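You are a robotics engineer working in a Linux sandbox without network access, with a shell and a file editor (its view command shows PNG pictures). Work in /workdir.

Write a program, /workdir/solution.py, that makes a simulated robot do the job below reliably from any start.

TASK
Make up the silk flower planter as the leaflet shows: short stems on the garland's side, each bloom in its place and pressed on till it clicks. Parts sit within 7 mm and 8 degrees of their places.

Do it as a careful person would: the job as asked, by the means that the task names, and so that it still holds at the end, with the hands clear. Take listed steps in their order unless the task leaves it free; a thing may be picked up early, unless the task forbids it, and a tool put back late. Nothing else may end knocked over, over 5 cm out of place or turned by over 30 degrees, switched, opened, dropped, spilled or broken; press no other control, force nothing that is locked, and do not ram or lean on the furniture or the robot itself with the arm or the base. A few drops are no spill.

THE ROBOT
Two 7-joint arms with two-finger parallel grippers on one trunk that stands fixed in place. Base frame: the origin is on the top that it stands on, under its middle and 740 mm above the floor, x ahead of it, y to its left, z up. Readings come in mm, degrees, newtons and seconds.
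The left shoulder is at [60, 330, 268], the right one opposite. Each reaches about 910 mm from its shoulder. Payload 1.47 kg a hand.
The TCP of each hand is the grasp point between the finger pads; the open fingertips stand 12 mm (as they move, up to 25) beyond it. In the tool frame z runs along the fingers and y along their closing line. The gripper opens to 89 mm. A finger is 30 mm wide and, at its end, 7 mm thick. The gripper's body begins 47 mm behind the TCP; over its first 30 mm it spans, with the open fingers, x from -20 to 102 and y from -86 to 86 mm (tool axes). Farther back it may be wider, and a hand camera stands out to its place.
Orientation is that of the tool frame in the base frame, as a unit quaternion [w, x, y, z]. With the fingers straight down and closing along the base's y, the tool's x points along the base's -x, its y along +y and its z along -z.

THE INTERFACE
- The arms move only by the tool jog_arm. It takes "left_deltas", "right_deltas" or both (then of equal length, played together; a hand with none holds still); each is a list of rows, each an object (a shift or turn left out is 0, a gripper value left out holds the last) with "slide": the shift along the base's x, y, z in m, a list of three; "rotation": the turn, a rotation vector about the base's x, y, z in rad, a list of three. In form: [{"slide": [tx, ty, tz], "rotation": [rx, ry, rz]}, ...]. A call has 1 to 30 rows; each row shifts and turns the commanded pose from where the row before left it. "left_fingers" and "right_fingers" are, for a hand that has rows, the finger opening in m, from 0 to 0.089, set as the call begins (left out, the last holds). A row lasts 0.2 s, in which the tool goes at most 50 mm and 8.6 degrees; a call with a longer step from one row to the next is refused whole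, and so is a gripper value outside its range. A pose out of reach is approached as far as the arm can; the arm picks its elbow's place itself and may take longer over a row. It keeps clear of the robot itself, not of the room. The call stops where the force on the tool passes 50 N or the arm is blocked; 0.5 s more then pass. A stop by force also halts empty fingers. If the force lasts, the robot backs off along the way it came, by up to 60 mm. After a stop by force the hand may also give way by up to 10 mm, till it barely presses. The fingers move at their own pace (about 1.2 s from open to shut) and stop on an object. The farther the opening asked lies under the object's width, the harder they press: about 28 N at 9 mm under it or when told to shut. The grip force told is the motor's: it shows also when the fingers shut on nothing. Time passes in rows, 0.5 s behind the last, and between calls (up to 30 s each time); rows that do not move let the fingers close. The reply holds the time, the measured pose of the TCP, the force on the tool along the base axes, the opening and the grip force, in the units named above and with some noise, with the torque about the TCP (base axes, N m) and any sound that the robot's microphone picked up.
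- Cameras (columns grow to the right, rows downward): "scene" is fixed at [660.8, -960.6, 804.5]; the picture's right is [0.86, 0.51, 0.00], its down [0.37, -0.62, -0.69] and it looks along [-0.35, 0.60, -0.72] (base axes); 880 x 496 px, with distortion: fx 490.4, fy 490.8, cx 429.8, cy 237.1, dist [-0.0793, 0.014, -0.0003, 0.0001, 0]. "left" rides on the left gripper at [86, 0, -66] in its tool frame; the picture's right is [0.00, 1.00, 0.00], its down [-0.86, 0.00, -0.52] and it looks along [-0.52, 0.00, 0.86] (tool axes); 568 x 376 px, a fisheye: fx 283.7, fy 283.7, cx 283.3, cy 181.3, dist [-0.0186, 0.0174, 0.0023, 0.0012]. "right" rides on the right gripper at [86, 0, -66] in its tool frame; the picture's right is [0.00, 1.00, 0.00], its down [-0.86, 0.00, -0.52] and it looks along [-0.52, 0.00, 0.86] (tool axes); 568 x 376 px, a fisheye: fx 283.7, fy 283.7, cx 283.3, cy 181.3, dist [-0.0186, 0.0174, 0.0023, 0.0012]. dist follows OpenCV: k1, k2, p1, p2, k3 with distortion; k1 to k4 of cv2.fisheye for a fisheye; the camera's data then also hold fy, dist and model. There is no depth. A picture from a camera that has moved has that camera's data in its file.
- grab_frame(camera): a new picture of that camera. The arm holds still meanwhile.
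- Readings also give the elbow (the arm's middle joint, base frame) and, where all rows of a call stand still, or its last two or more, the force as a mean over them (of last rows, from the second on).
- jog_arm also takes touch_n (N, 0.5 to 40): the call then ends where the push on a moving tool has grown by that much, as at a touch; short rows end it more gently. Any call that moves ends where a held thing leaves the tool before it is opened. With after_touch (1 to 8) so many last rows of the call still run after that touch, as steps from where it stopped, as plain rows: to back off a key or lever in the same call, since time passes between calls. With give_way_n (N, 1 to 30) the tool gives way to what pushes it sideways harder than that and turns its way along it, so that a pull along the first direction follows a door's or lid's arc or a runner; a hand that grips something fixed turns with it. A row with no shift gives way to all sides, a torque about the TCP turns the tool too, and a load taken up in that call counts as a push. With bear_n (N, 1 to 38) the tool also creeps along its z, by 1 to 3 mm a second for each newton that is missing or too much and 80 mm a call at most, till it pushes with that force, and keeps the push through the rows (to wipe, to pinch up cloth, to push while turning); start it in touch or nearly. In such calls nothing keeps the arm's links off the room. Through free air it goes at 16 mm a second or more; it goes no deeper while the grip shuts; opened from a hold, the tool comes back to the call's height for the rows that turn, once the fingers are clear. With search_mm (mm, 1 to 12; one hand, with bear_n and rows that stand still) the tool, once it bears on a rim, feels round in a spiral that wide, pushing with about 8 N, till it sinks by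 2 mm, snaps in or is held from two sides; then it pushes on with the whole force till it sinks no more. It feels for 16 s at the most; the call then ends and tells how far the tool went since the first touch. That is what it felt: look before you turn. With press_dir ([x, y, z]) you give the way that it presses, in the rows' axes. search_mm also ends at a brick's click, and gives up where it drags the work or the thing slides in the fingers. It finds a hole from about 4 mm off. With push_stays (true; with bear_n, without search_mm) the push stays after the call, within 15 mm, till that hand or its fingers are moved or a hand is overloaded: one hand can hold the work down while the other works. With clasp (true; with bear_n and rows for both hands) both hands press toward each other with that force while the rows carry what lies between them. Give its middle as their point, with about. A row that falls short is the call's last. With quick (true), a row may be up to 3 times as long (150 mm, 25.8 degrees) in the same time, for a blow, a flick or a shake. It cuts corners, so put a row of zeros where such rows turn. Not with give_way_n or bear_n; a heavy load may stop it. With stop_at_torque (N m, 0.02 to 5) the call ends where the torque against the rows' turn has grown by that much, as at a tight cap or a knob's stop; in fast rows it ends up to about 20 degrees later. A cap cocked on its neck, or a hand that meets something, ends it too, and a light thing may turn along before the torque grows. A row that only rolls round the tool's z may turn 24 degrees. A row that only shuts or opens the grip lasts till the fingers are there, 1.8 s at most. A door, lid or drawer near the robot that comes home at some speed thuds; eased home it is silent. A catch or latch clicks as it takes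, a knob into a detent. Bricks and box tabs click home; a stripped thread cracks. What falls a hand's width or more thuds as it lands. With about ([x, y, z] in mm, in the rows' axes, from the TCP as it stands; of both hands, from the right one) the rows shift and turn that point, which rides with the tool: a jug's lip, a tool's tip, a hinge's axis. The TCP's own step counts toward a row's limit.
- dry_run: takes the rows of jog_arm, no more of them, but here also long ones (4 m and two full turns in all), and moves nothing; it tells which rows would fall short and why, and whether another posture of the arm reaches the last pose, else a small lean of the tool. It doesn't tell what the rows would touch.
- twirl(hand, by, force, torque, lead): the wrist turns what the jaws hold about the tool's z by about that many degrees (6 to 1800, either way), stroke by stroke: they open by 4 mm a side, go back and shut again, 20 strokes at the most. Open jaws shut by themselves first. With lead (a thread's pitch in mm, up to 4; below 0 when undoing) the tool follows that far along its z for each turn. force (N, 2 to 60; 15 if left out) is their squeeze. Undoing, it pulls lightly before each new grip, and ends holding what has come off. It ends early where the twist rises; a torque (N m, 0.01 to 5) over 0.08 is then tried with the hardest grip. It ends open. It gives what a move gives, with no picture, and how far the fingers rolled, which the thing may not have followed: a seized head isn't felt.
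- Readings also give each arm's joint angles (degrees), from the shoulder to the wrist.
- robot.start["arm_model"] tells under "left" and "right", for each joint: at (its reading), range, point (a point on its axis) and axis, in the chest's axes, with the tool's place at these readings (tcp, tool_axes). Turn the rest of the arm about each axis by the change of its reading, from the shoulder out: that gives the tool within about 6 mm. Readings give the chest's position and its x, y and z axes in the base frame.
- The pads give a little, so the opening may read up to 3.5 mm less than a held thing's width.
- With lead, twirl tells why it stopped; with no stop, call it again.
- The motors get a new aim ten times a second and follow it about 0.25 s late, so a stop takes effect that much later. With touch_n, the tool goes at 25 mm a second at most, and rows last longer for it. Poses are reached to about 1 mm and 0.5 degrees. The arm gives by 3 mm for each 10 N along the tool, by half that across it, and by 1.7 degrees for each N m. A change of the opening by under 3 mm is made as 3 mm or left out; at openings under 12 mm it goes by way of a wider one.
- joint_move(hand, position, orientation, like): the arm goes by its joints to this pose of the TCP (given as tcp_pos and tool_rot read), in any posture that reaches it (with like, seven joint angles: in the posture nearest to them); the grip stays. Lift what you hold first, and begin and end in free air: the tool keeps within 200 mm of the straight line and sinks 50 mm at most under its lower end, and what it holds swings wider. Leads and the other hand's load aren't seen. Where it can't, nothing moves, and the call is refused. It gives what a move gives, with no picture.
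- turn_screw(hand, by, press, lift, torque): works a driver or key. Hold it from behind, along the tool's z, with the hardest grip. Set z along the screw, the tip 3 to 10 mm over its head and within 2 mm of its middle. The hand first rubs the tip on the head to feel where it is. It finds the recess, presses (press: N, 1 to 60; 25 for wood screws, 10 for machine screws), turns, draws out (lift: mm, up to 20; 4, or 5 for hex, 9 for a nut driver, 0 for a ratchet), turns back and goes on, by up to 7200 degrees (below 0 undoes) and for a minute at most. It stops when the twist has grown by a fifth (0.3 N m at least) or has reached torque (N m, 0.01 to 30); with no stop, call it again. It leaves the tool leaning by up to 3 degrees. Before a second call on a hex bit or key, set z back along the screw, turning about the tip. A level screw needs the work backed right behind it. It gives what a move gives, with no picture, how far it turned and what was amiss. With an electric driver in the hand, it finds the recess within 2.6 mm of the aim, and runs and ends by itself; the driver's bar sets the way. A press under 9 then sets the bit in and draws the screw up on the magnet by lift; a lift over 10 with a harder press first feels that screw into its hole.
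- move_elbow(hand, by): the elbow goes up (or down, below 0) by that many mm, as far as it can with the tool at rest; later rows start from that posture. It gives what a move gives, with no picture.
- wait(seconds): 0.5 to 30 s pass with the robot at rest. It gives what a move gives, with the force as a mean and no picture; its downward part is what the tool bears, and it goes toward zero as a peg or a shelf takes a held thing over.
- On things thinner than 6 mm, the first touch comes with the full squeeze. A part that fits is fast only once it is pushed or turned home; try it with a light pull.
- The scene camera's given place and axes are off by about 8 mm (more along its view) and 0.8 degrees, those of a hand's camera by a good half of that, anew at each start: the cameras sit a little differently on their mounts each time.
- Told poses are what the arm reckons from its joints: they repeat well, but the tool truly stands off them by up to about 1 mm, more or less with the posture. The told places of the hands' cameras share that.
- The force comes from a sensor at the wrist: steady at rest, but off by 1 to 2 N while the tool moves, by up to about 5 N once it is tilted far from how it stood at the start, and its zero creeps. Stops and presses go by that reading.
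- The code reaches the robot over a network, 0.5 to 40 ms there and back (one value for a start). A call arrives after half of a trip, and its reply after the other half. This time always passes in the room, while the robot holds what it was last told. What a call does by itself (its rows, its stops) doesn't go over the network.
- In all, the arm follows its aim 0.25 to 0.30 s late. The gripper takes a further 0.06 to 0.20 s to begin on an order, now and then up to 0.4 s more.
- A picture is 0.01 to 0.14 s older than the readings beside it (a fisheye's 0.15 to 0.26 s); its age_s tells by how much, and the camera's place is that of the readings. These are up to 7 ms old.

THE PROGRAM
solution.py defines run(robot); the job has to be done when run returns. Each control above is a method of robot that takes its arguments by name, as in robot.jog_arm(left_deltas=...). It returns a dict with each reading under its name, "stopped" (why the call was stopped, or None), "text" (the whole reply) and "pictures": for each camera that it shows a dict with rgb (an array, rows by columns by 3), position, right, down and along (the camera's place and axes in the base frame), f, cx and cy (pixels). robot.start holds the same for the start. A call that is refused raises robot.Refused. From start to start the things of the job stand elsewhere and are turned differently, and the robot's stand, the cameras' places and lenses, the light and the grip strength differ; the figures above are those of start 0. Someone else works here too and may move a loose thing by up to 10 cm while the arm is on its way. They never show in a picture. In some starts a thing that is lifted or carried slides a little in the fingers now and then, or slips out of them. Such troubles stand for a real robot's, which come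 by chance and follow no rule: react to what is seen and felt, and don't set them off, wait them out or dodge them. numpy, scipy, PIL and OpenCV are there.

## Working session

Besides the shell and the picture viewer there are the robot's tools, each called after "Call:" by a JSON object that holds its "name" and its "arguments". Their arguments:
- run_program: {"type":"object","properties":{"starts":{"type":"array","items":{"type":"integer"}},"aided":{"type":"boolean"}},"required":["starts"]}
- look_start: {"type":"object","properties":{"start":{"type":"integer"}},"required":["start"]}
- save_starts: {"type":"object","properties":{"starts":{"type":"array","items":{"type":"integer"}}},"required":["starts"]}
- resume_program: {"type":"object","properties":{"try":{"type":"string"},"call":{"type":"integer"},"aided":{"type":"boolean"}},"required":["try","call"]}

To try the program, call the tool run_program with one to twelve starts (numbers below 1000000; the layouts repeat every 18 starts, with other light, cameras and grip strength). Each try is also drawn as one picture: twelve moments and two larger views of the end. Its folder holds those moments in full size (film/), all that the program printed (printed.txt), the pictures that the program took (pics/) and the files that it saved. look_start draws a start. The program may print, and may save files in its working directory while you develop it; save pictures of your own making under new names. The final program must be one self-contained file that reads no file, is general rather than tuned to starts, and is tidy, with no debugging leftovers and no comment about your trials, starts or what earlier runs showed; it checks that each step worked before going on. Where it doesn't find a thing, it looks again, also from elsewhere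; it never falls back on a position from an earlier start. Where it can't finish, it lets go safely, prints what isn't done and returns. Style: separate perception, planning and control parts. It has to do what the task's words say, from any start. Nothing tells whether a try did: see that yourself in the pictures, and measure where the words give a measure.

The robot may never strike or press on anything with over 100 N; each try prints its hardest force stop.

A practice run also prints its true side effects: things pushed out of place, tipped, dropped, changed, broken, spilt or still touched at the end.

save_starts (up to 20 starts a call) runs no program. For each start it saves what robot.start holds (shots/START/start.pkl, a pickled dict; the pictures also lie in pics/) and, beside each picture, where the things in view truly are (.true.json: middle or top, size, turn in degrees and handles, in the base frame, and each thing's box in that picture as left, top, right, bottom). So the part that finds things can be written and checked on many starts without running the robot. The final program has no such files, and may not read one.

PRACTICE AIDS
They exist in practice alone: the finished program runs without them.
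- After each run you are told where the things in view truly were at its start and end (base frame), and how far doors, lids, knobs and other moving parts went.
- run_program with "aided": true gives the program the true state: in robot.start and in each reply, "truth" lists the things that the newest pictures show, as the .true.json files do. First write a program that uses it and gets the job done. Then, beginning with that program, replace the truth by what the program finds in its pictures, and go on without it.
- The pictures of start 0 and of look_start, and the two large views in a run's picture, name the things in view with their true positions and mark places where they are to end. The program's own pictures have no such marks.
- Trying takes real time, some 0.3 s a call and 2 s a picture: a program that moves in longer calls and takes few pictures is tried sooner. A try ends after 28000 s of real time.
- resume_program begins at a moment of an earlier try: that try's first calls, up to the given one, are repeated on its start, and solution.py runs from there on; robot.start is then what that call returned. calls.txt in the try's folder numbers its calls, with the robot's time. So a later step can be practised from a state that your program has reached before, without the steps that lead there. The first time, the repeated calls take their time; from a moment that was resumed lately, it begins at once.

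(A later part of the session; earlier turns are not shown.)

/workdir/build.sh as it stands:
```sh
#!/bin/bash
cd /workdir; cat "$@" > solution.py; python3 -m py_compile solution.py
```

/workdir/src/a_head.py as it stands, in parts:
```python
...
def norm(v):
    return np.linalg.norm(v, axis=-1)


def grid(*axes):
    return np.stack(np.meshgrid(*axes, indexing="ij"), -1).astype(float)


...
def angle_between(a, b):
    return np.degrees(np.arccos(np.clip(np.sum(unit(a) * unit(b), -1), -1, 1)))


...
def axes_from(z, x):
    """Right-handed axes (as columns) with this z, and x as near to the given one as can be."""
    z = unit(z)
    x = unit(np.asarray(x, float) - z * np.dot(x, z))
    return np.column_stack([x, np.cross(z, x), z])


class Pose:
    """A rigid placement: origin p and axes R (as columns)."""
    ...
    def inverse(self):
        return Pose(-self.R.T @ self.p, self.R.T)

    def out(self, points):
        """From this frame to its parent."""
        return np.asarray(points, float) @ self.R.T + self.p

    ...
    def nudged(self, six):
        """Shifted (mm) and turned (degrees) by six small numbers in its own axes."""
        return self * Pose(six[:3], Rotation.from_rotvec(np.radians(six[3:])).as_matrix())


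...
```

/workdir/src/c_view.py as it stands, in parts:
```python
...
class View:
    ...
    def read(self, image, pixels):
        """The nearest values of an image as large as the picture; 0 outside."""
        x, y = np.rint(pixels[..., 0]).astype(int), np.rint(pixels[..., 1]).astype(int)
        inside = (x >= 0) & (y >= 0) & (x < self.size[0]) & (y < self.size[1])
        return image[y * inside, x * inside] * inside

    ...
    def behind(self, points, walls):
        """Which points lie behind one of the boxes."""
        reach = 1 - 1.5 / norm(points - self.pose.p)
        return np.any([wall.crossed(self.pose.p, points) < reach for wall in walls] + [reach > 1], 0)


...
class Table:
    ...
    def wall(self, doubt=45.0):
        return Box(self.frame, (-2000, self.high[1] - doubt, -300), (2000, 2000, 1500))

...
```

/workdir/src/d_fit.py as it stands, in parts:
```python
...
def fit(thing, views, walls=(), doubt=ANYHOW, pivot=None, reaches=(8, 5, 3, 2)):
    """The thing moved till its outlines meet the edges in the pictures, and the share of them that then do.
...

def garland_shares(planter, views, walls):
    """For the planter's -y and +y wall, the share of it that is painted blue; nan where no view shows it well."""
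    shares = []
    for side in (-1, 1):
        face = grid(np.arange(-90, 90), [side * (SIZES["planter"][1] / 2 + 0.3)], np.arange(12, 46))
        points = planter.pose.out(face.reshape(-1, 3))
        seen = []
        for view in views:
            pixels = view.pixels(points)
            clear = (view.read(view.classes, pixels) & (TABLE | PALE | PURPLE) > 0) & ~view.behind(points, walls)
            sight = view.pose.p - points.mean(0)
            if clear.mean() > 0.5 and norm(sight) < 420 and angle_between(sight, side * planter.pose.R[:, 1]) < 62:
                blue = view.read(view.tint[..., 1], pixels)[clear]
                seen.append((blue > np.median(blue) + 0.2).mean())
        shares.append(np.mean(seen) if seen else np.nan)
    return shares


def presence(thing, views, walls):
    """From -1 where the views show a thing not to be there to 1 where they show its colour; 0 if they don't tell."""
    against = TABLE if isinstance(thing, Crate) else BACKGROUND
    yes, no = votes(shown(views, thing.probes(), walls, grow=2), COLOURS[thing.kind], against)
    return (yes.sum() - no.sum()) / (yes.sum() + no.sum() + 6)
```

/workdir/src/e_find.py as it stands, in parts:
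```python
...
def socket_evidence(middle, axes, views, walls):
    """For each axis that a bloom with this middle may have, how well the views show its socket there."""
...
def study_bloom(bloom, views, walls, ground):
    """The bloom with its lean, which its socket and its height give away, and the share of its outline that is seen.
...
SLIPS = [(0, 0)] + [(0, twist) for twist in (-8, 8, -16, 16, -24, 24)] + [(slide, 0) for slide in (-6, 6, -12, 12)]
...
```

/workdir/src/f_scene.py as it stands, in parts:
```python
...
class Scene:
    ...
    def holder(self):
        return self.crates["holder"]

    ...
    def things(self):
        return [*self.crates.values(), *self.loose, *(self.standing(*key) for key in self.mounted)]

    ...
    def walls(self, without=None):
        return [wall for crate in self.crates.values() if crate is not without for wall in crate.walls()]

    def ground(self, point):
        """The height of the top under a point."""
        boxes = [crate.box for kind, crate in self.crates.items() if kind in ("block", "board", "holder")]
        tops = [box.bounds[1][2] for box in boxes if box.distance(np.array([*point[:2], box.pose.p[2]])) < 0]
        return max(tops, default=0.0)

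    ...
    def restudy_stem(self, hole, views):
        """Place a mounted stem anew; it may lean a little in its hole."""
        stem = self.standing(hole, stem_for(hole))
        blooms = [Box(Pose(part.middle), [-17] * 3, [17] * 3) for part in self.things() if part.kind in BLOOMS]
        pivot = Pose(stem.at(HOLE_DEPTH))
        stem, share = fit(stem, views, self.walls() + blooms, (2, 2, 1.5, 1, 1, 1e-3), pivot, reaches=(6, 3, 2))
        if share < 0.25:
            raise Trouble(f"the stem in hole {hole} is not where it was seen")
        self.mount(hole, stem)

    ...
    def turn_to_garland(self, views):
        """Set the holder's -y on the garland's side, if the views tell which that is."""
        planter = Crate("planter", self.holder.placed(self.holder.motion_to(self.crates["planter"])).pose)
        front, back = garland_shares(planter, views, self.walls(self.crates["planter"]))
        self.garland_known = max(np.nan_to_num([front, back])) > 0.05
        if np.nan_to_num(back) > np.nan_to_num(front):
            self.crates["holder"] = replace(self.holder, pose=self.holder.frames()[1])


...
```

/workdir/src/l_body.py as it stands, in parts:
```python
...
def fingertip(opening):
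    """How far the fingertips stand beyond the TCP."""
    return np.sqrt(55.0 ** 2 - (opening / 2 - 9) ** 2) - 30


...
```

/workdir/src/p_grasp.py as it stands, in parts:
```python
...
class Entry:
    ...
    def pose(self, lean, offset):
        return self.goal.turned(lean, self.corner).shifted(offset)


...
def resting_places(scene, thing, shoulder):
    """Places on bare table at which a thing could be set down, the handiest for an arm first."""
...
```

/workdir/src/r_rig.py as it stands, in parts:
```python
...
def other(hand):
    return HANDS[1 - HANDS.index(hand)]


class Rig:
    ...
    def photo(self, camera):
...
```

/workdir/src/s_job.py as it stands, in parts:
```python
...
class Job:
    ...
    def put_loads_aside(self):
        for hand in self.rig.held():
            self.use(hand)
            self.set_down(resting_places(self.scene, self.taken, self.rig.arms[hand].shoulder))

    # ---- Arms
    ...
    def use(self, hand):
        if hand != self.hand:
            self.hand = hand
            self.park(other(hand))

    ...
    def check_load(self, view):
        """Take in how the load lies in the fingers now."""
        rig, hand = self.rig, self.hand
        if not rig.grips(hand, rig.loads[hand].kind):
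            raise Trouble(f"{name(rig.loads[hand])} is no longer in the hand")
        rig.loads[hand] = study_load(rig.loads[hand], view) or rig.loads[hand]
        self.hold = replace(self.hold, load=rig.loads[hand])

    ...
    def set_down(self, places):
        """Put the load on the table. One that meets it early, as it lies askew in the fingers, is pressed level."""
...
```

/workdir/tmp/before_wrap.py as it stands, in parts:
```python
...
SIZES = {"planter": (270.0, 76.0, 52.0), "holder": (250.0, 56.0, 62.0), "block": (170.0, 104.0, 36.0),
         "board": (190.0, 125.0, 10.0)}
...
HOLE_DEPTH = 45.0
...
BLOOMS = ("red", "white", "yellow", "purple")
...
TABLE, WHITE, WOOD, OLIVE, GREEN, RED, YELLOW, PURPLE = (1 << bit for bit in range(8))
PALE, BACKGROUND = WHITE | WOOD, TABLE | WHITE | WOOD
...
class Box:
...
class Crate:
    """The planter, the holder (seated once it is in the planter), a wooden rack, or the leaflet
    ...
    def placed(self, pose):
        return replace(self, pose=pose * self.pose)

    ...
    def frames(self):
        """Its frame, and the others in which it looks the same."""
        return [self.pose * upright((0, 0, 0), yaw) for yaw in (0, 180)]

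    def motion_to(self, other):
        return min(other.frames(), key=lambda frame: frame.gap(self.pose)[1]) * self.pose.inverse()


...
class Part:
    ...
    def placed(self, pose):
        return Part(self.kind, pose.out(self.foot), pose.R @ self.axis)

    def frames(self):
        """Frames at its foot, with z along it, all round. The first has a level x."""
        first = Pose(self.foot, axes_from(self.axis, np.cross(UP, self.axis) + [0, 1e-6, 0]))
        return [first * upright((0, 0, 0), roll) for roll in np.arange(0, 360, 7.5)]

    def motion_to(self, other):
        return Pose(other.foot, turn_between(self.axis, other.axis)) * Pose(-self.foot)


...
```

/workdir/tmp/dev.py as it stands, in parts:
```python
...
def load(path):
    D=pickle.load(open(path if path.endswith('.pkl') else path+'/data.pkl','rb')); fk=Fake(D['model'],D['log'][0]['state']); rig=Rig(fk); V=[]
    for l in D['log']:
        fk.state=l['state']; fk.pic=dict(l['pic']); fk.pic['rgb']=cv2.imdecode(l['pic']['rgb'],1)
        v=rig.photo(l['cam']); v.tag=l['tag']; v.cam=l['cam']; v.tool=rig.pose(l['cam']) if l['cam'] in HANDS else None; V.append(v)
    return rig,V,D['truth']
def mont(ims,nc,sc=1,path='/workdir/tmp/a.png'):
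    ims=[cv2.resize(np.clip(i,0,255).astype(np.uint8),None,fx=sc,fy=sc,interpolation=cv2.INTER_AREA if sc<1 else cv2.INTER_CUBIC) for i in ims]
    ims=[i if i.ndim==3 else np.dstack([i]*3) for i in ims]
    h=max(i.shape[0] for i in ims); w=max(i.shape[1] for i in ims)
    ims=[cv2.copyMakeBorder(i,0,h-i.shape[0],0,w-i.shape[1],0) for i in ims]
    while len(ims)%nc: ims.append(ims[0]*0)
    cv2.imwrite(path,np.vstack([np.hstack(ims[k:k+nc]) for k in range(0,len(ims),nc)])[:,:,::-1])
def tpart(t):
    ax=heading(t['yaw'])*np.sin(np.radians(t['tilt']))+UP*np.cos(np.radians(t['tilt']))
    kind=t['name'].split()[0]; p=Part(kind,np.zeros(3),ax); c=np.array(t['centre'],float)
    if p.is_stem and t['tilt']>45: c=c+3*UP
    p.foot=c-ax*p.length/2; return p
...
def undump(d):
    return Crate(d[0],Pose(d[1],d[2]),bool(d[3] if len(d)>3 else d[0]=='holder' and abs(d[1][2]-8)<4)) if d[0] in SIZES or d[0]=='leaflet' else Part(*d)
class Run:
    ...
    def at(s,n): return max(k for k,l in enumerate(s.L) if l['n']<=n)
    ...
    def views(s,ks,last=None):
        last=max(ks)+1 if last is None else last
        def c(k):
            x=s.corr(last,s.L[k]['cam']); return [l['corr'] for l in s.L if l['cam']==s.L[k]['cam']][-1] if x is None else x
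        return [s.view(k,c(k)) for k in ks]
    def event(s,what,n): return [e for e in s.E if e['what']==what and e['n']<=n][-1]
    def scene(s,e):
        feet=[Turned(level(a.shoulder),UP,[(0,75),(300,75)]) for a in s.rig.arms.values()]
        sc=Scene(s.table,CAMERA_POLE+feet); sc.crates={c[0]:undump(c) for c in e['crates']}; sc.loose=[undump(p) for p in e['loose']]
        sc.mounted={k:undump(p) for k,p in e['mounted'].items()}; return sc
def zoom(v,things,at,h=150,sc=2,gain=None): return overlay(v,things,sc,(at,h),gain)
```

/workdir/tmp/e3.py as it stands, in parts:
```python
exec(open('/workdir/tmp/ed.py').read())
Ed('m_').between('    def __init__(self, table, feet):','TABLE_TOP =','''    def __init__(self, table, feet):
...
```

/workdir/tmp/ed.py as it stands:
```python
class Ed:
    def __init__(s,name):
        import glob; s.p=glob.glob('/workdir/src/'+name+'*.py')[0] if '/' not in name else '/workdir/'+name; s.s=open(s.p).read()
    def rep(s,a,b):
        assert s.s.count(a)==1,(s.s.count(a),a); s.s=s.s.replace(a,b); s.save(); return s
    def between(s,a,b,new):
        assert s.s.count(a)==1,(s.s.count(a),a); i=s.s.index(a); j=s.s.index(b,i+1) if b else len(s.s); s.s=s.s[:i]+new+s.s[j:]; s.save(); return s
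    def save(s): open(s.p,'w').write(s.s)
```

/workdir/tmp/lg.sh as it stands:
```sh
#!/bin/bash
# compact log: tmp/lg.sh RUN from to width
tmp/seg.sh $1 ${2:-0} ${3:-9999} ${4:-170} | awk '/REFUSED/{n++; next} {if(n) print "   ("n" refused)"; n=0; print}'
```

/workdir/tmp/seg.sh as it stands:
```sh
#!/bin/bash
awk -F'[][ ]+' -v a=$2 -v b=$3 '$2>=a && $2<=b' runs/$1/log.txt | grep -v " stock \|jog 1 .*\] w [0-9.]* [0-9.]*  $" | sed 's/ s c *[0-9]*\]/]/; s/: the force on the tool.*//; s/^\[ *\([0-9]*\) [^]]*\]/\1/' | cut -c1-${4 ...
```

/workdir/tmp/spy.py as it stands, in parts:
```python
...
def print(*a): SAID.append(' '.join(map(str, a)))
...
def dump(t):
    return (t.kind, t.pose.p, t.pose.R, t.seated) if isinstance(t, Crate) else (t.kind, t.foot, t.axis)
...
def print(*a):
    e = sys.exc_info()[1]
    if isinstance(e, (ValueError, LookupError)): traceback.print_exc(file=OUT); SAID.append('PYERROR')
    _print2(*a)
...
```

```bash
cd /workdir && tmp/lg.sh 036_start70 690 810 200; tmp/lg.sh 036_start81 0 999 200 | grep -B8 TROUBLE
```

```text
693 stem stands 2 err mid [-1.   4.3  0.3] foot [-1.2  4.1  0.3] tip [-0.8  4.6  0.3] lean 0.3/0
693 PLAN left short [277.5 331.9  16.5] -> [282.2 236.1  86.9] mount True cost 23+52+43 open 26
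700 restudy short moved [-0.1  0.4  0.9] err mid [-0.6 -1.8  2.3] foot [-0.7 -1.7  2.3] tip [-0.4 -1.9  2.4] lean 77.9/78
706    jog 9 [265.6 319.   36.3] F [0.4 0.1 1. ] w 25.5 0.0  
709 picked left short [277.4 332.2  17.3] -> [282.2 236.1  86.9] mount True cost 23+44+43 open 26 w 8.2
717 load dfoot [-0.1  0.3 -0.3] dang 0.2 | err mid [-3.7 -0.6  1. ] foot [-2.6 24.5  1.5] tip [ -4.8 -25.7   0.5] lean 49.6/49
717 holder err [-0.4 -0.4 -0.2] yaw -0.06 tilt 0.0/0
723 load dfoot [-0.4  0.2  0.7] dang 1.4 | err mid [-1.   5.8 -0.3] foot [-0.6  3.2 -0.3] tip [-1.3  8.4 -0.3] lean 1.5/1
725    jog 9 [279.1 257.5 111.9] F [0.7 0.  0.4] w 8.2 27.0  
726    jog 7 [279.5 257.5 101.1] F [1.5 1.4 0.4] w 8.2 26.3  
735 stem stands 4 err mid [-0.6  3.6  0.2] foot [-0.6  3.7  0.2] tip [-0.6  3.5  0.2] lean 0.1/0
735 PLAN left red [80.9 78.2 28.4] -> [394.  299.9 221.1] mount True cost 10+39+7 open 62
744 restudy red moved [-1.   0.7 -1.3] err mid [ 0.9 -2.   0.1] foot [ 2.  -7.1 -0.6] tip [-0.2  3.   0.8] lean 0.0/15
749    jog 9 [90.4 72.6 40.5] F [ 0.7  0.7 -0.3] w 61.9 0.1  
752 picked left red [79.9 79.  27.1] -> [394.  299.9 221.1] mount True cost 32+19+7 open 62 w 43.5
760 load dfoot [ 0.3 -0.4  0.1] dang 0.5 | err mid [ 1.8  0.8 -1.8] foot [ 8.6 -9.4 -3.9] tip [-5.  11.   0.3] lean 25.4/37
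760 stem 1 err mid [-4.9 -0.3 -0.8] foot [-4.7 -0.4 -0.8] tip [-5.1 -0.2 -0.8] lean 0.1/0
764 load dfoot [ 0.1  1.4 -0. ] dang 2.7 | err mid [ 2.5 -1.6 -0.4] foot [ 4.5 -6.8 -1. ] tip [0.6 3.6 0.1] lean 2.7/14
764 stem 1 err mid [-4.9 -0.3 -0.8] foot [-4.5 -0.4 -0.8] tip [-5.2 -0.1 -0.8] lean 0.3/0
766    jog 9 [404.9 295.1 238.2] F [ 0.6  0.3 -0.1] w 43.5 24.8  
784 TROUBLE the red bloom does not click ['run', 'advance', 'put_home', 'press_bloom', 'press']
791 load dfoot [ 7.4 -2.5 -5.6] dang 23.6 | err mid [-0.4  1.2 -0.2] foot [  2.8 -11.1   0.6] tip [-3.6 13.5 -1. ] lean 24.0/18
791 TROUBLE the red bloom has shifted in the hand ['advance', 'put_home', 'put_loads_aside', 'set_down', 'aim']
796 load dfoot [-0.4  0.2  0.1] dang 0.5 | err mid [ 0.3  0.9 -0.4] foot [-1.9  0.2 -0.5] tip [ 2.6  1.7 -0.2] lean 0.3/7
801 end; pictures 188
456 stem 3 err mid [ 2.7  3.5 -0.4] foot [ 3.   3.5 -0.4] tip [ 2.4  3.5 -0.4] lean 0.2/0
460 load dfoot [ 0.3  0.1 -0.2] dang 0.4 | err mid [ 0.3 -0.3  0.1] foot [ 0.8 -0.4  0.1] tip [-0.2 -0.3  0.1] lean 0.5/1
460 stem 3 err mid [ 2.7  3.5 -0.6] foot [ 2.9  3.6 -0.6] tip [ 2.4  3.4 -0.6] lean 0.2/0
462    jog 9 [ 279.9 -320.   231.3] F [-0.1 -0.2  0.7] w 43.5 26.3  
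470    jog 1 [ 280.9 -319.8  229.1] F [ 0.2  0.1 20.5] w 43.5 26.7  ['heard: snap']
473 PLAN right red [ 670.5 -584.6   26.2] -> [ 242.1 -404.3  220.9] mount True cost 0+30+7 open 62
481 restudy red moved [-0.6  0.6  0.9] err mid [-0.1 -0.   0.1] foot [-0.1 -0.   0.1] tip [-0.1 -0.   0.1] lean 0.0/0
487    jog 9 [ 664.2 -575.6   35.4] F [ 0.4 -0.3  0.7] w 62.4 0.0  
489 TROUBLE the fingers closed to 33 mm on the red bloom ['advance', 'pick', 'grip']
```

```bash
cd /workdir && python3 - <<'E'
exec(open('tmp/ed.py').read())
Ed('d_').between('def garland_shares(','def presence(','''def garland_side(planter, views, walls):
    """The views' votes for the garland being on the planter's +y wall, less those for its -y wall.

    Blue paint on a wall is one vote for it; a wall that shows plain from in front is half a vote for the other."""
    total = 0.0
    for side, view in itertools.product((-1, 1), views):
        face = grid(np.arange(-90, 90), [side * (SIZES["planter"][1] / 2 + 0.3)], np.arange(12, 46))
        points = planter.pose.out(face.reshape(-1, 3))
        pixels, sight = view.pixels(points), view.pose.p - points.mean(0)
        clear = (view.read(view.classes, pixels) & (TABLE | PALE | PURPLE) > 0) & ~view.behind(points, walls)
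        slant = angle_between(sight, side * planter.pose.R[:, 1])
        if clear.mean() > 0.5 and norm(sight) < 420 and slant < 76:
            blue = view.read(view.tint[..., 1], pixels)[clear]
            painted = (blue > np.median(blue) + 0.2).mean() > 0.04
            total += side * (1.0 if painted else -0.5 * (slant < 55))
    return total


''')
e=Ed('f_')
e.between('        front, back = garland_shares(','            self.crates["holder"] = replace(self.holder, pose=self.holder.frames()[1])','''        side = garland_side(planter, views, self.walls(self.crates["planter"]) + self.bloom_boxes(24))
        self.garland_known = abs(side) >= 1
        if side >= 1:
''')
e.rep('''        blooms = [Box(Pose(part.middle), [-17] * 3, [17] * 3) for part in self.things() if part.kind in BLOOMS]
        pivot = Pose(stem.at(HOLE_DEPTH))
        stem, share = fit(stem, views, self.walls() + blooms, (2, 2, 1.5, 1, 1, 1e-3), pivot, reaches=(6, 3, 2))
''','''        walls, pivot = self.walls() + self.bloom_boxes(17), Pose(stem.at(HOLE_DEPTH))
        stem, share = fit(stem, views, walls, (2, 2, 1.5, 1, 1, 1e-3), pivot, reaches=(6, 3, 2))
''')
e.rep('''    def ground(self, point):''','''    def bloom_boxes(self, half):
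        return [Box(Pose(part.middle), [-half] * 3, [half] * 3) for part in self.things() if part.kind in BLOOMS]

    def ground(self, point):''')
Ed('s_').rep('''            self.use(hand)
            self.set_down(resting_places(''','''            self.use(hand)
            self.check_load(self.rig.photo(hand))
            self.set_down(resting_places(''')
E
cat > tmp/t14.py <<'E'
exec(open('/workdir/tmp/dev.py').read())
for path in sorted(glob.glob('/workdir/runs/03[236]_start*/data.pkl')+glob.glob('/workdir/runs/025_start*/data.pkl')):
    nm=path.split('/')[-2]; R=Run(nm)
    es=[e for e in R.E if e['what']=='plan' and e['kind']=='long']
    if not es: continue
    e=es[0]; sc=R.scene(e); planter=Crate('planter',sc.holder.placed(sc.holder.motion_to(sc.crates['planter'])).pose)
    g=[k for k,l in enumerate(R.L) if l['tag']=='find_garland'][:4]
    print(nm[-2:],[float(garland_side(planter,[R.view(k)],sc.walls(sc.crates['planter'])+sc.bloom_boxes(24))) for k in g],end='; ')
E
python3 tmp/t14.py
cat > tmp/t15.py <<'E'
exec(open('/workdir/tmp/dev.py').read())
R=Run('036_start70'); e=R.event('restudy',745); sc=R.scene(e); b=undump(e['thing']); V=R.views(e['views'])
seen,share=study_bloom(b,V,sc.walls(),0.0); print(seen.middle,seen.lean,share)
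T=min((t for t in V[0].truth if 'bloom' in t['name']),key=lambda t:norm(np.array(t['centre'])-b.middle)); print(T); q=tpart(T); q.kind='red'
ims=[zoom(v,[seen],seen.middle,140,4) for v in V]+[zoom(R.view(e['views'][-1]+1),[seen],seen.middle,140,4)]
ims+=[zoom(v,[q],seen.middle,140,4) for v in V]+[zoom(R.view(e['views'][-1]+1),[q],seen.middle,140,4)]
for n in (760,764,791):
    v=R.view(R.at(n)); p=v.load.placed(v.tool); ims.append(zoom(v,[p],p.middle,140,2))
mont(ims,3,1.5)
E
python3 tmp/t15.py
```

```text
36 [-1.0]; 37 [-1.0]; 38 [-1.0]; 39 [-1.0]; 41 [-1.0]; 42 [-1.0]; 43 [-1.0, -1.0, -0.5, -0.5]; 44 [-1.0]; 45 [0.0, 0.0, -1.0]; 46 [-1.0]; 47 [-1.0]; 48 [-1.0]; 49 [-1.0]; 50 [-0.5, -0.5, -1.0]; 51 [-1.0]; 52 [-1.0]; 53 [-1.0]; 54 [-1.0]; 55 [-1.0, -1.0]; 56 [-1.0]; 57 [-1.0]; 58 [-1.0]; 59 [-1.0]; 60 [-1.0]; 61 [-1.0]; 62 [-1.0]; 63 [-0.5, 0.0, -1.0]; 64 [-1.0]; 65 [-1.0]; 66 [-1.0]; 67 [-1.0]; 68 [-0.5, -0.5, -1.0]; 69 [-1.0]; 70 [-1.0]; 71 [-1.0]; 63 [-0.5, 0.0, -1.0]; 70 [-1.0, -1.0, -0.5, -0.5]; 81 [0.0, 0.0, -1.0]; 82 [-1.0, -1.0, -0.5, -0.5]; [80.15 78.97 27.08] 0.0 0.5662650602409639
{'name': 'silk bloom', 'centre': [79.0, 81.0, 20.0], 'size': [44.0, 44.0, 40.0], 'yaw': -78.0, 'tilt': 15, 'foot_top_z': [-6.0, 47.0]}
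```

View /workdir/tmp/a.png

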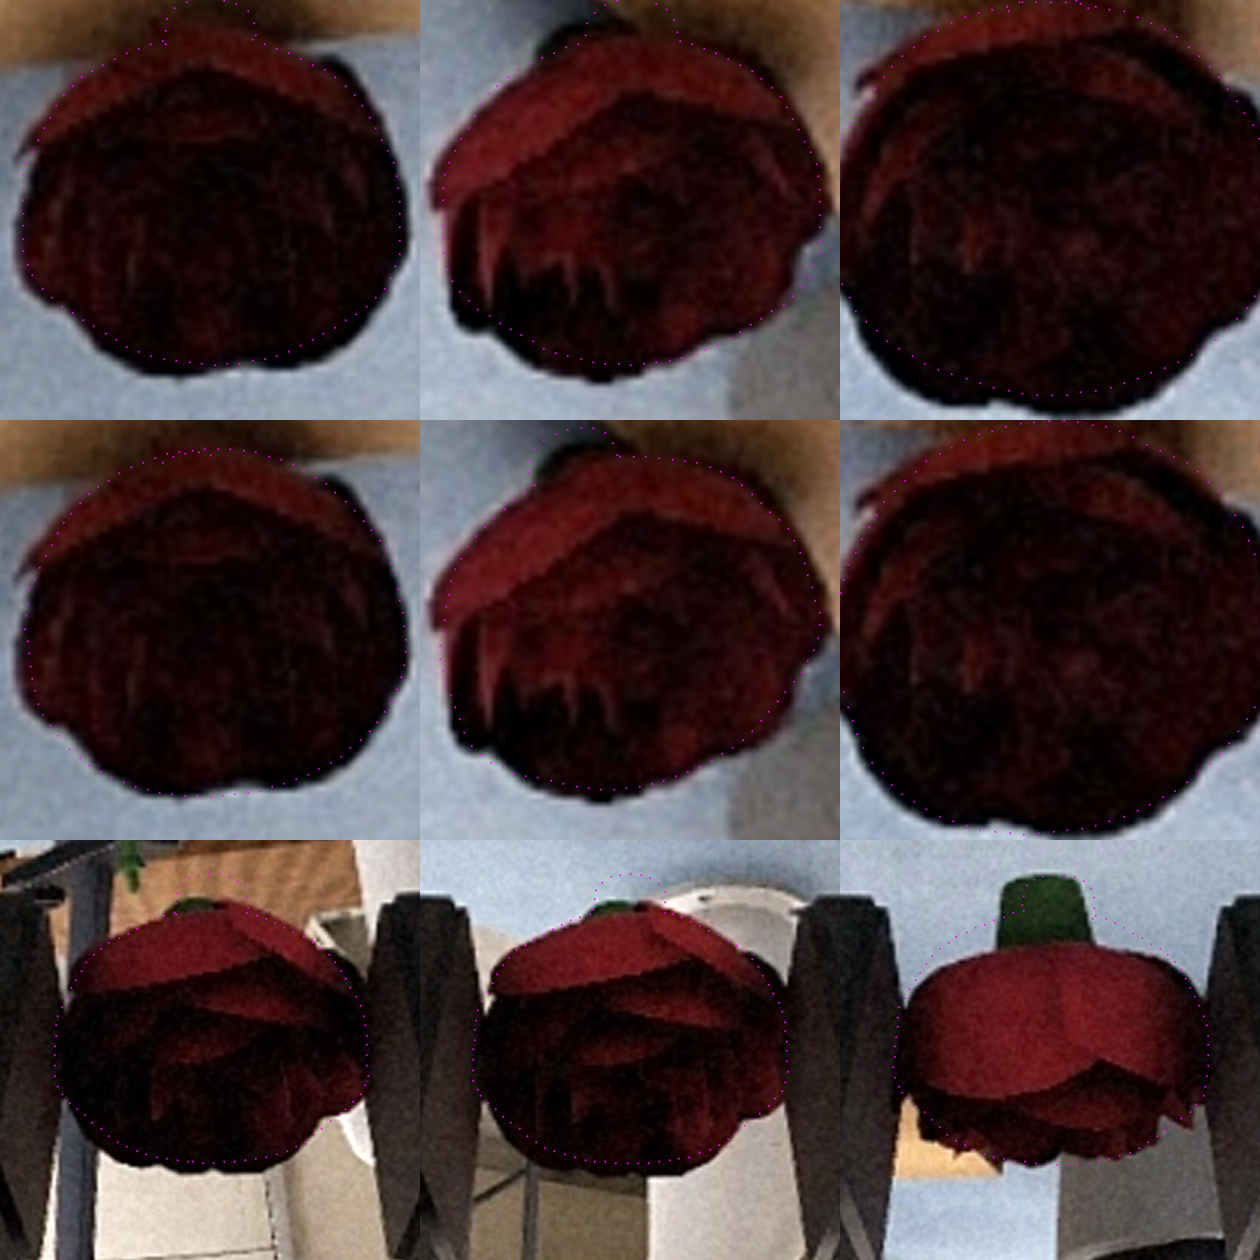

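```bash
cd /workdir && cat > tmp/t16.py <<'E'
exec(open('/workdir/tmp/dev.py').read())
out=[]
for path in sorted(glob.glob('/workdir/runs/03[2346]_start*/data.pkl')):
    nm=path.split('/')[-2]; R=Run(nm)
    ks=[k for k,l in enumerate(R.L) if l['load'] and l['load'][0] in BLOOMS and (l['tag']=='bring' or l['tag']=='press_bloom' and (k+1==len(R.L) or R.L[k+1]['tag']!='press_bloom'))]
    for k in ks:
        view=R.view(k); load=view.load; believed=load.placed(view.tool)
        along = (np.array([0, 0, fingertip(7) - 8]) - load.foot) @ load.axis
        pivot, bare = view.tool * Pose(load.at(along), axes_from(load.axis, (0, 1, 0))), [view.bare()]
        doubt = (1.0, 1.5, 1.5, 3.0, 5.0, 1e-3)
        starts = [pivot.nudged([0, 0, slide, twist, 0, 0]) for slide, twist in SLIPS]
        fits = [fit(believed.placed(start * pivot.inverse()), bare, (), doubt, start, reaches=(10, 6, 3, 2)) for start in starts]
        ev=[socket_evidence(p.middle,p.axis[None],bare,())[0] for p,_ in fits]
        tr=None
        if view.truth:
            T=[t for t in view.truth if 'bloom' in t['name']]
            if T:
                t=min(T,key=lambda t:norm(np.array(t['centre'])-believed.middle))
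                if norm(np.array(t['centre'])-believed.middle)<25: tr=t['tilt']
        out.append((nm,k,R.L[k]['n'],load.kind,np.array([s for _,s in fits]),np.array(ev),np.array([p.lean for p,_ in fits]),np.array([norm(p.foot-believed.foot) for p,_ in fits]),tr))
pickle.dump(out,open('/workdir/tmp/inhand.pkl','wb'))
e0=np.array([o[5][0] for o in out]); print(len(out),np.percentile(e0,[0,1,2,5,10,25,50,75,100]).round(2))
for o in out:
    if o[5][0]<0.1: print(o[:4],'truth',o[8],'\n  share',o[4].round(2),'\n  sock ',o[5].round(2),'\n  lean ',o[6].round(0),'\n  dfoot',o[7].round(1))
E
time python3 tmp/t16.py | head -120
```

```text
341 [-0.35 -0.1   0.07  0.16  0.45  0.75  0.75  0.75  1.  ]
('032_start48', 149, 757, 'yellow') truth None 
  share [0.47 0.45 0.47 0.42 0.45 0.33 0.28 0.4  0.38 0.46 0.28] 
  sock  [-0.05  0.04 -0.14 -0.09  0.11  0.    0.03 -0.05 -0.05  0.38 -0.26] 
  lean  [ 1.  5.  5. 10. 13. 24. 22.  2.  1.  3.  2.] 
  dfoot [ 0.6  1.8  1.8  4.2  4.8 11.5  8.5  4.3  4.   8.9  8.3]
('032_start51', 125, 667, 'yellow') truth None 
  share [0.72 0.72 0.68 0.73 0.55 0.68 0.45 0.7  0.68 0.68 0.37] 
  sock  [ 0.08  0.25  0.29  0.    0.5   0.    0.24  0.16  0.08  0.25 -0.35] 
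  lean  [26. 31. 21. 35. 13. 47.  6. 28. 25. 29. 23.] 
  dfoot [ 0.7  2.2  1.2  4.3  4.8 10.4  8.2  4.3  2.8  8.7  8.3]
('032_start52', 107, 495, 'red') truth None 
  share [0.56 0.65 0.35 0.64 0.22 0.61 0.19 0.51 0.42 0.   0.  ] 
  sock  [ 0.08  0.16  0.2  -0.18 -0.19  0.   -0.06 -0.14 -0.35 -0.35 -0.35] 
  lean  [19. 26.  9. 29.  0. 33.  9. 16. 16. 16. 16.] 
  dfoot [ 4.1  5.8  2.7  6.7  5.9  7.5  8.1  3.2  4.7 12.  12. ]
('032_start52', 108, 499, 'red') truth None 
  share [0.52 0.51 0.44 0.54 0.28 0.47 0.17 0.54 0.44 0.26 0.2 ] 
  sock  [-0.05  0.04 -0.22  0.12 -0.4   0.    0.03  0.16 -0.05 -0.26 -0.44] 
  lean  [ 4.  9.  4. 12. 14. 23. 23.  5.  3.  2.  4.] 
  dfoot [1.9 3.2 1.2 4.1 4.6 9.7 8.1 5.3 3.4 8.6 8. ]
('033_start65', 80, 389, 'red') truth None 
  share [0.62 0.57 0.59 0.63 0.56 0.58 0.36 0.61 0.56 0.58 0.32] 
  sock  [-0.14  0.04  0.08  0.    0.2   0.   -0.06 -0.14 -0.14  0.08 -0.35] 
  lean  [25. 29. 20. 35. 13. 46.  6. 26. 24. 27. 23.] 
  dfoot [0.5 1.5 1.3 3.7 3.9 9.5 8.  3.6 2.9 7.4 8. ]
('033_start70', 79, 374, 'red') truth None 
  share [0.42 0.55 0.39 0.5  0.39 0.52 0.39 0.44 0.36 0.   0.  ] 
  sock  [-0.14 -0.18 -0.35  0.   -0.52  0.   -0.61 -0.35 -0.35 -0.26 -0.35] 
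  lean  [25. 34. 17. 38. 10. 48.  5. 25. 26. 25. 25.] 
  dfoot [ 0.8  3.6  3.7  5.9  6.9 10.  10.3  3.5  3.6 12.  12. ]
('033_start70', 80, 378, 'red') truth None 
  share [0.54 0.6  0.53 0.65 0.39 0.66 0.38 0.47 0.56 0.   0.  ] 
  sock  [ 0.04 -0.18 -0.31  0.   -0.31  0.   -0.52 -0.18 -0.18 -0.18 -0.35] 
  lean  [ 2. 10.  7. 14. 15. 22. 24.  0.  2.  0.  0.] 
  dfoot [ 0.8  4.5  3.3  6.1  6.6  9.9 10.2  3.2  2.8 12.  12. ]
('036_start70', 184, 760, 'red') truth 37 
  share [0.37 0.42 0.38 0.46 0.34 0.47 0.35 0.38 0.36 0.   0.  ] 
  sock  [-0.35 -0.18 -0.35  0.   -0.52  0.   -0.61 -0.35 -0.35 -0.26 -0.35] 
  lean  [26. 33. 19. 39. 12. 48.  7. 26. 25. 25. 25.] 
  dfoot [ 0.7  3.4  4.1  6.8  7.6 10.9 11.2  3.6  3.5 12.  12. ]
('036_start70', 185, 764, 'red') truth 14 
  share [0.48 0.5  0.43 0.52 0.35 0.58 0.33 0.4  0.4  0.   0.  ] 
  sock  [-0.26 -0.18 -0.31  0.   -0.31  0.   -0.61 -0.26 -0.05 -0.18 -0.35] 
  lean  [ 1. 10.  7. 15. 16. 23. 24.  0.  1.  0.  0.] 
  dfoot [ 0.4  4.9  3.7  6.9  7.4 11.1 11.1  3.1  3.1 12.  12. ]
real	0m56.185s
user	0m55.440s
sys	0m0.907s
```

```bash
cd /workdir && cp -r src src_bak10 && ./build.sh src/*.py tmp/spy.py
```

```text
(no output)
```

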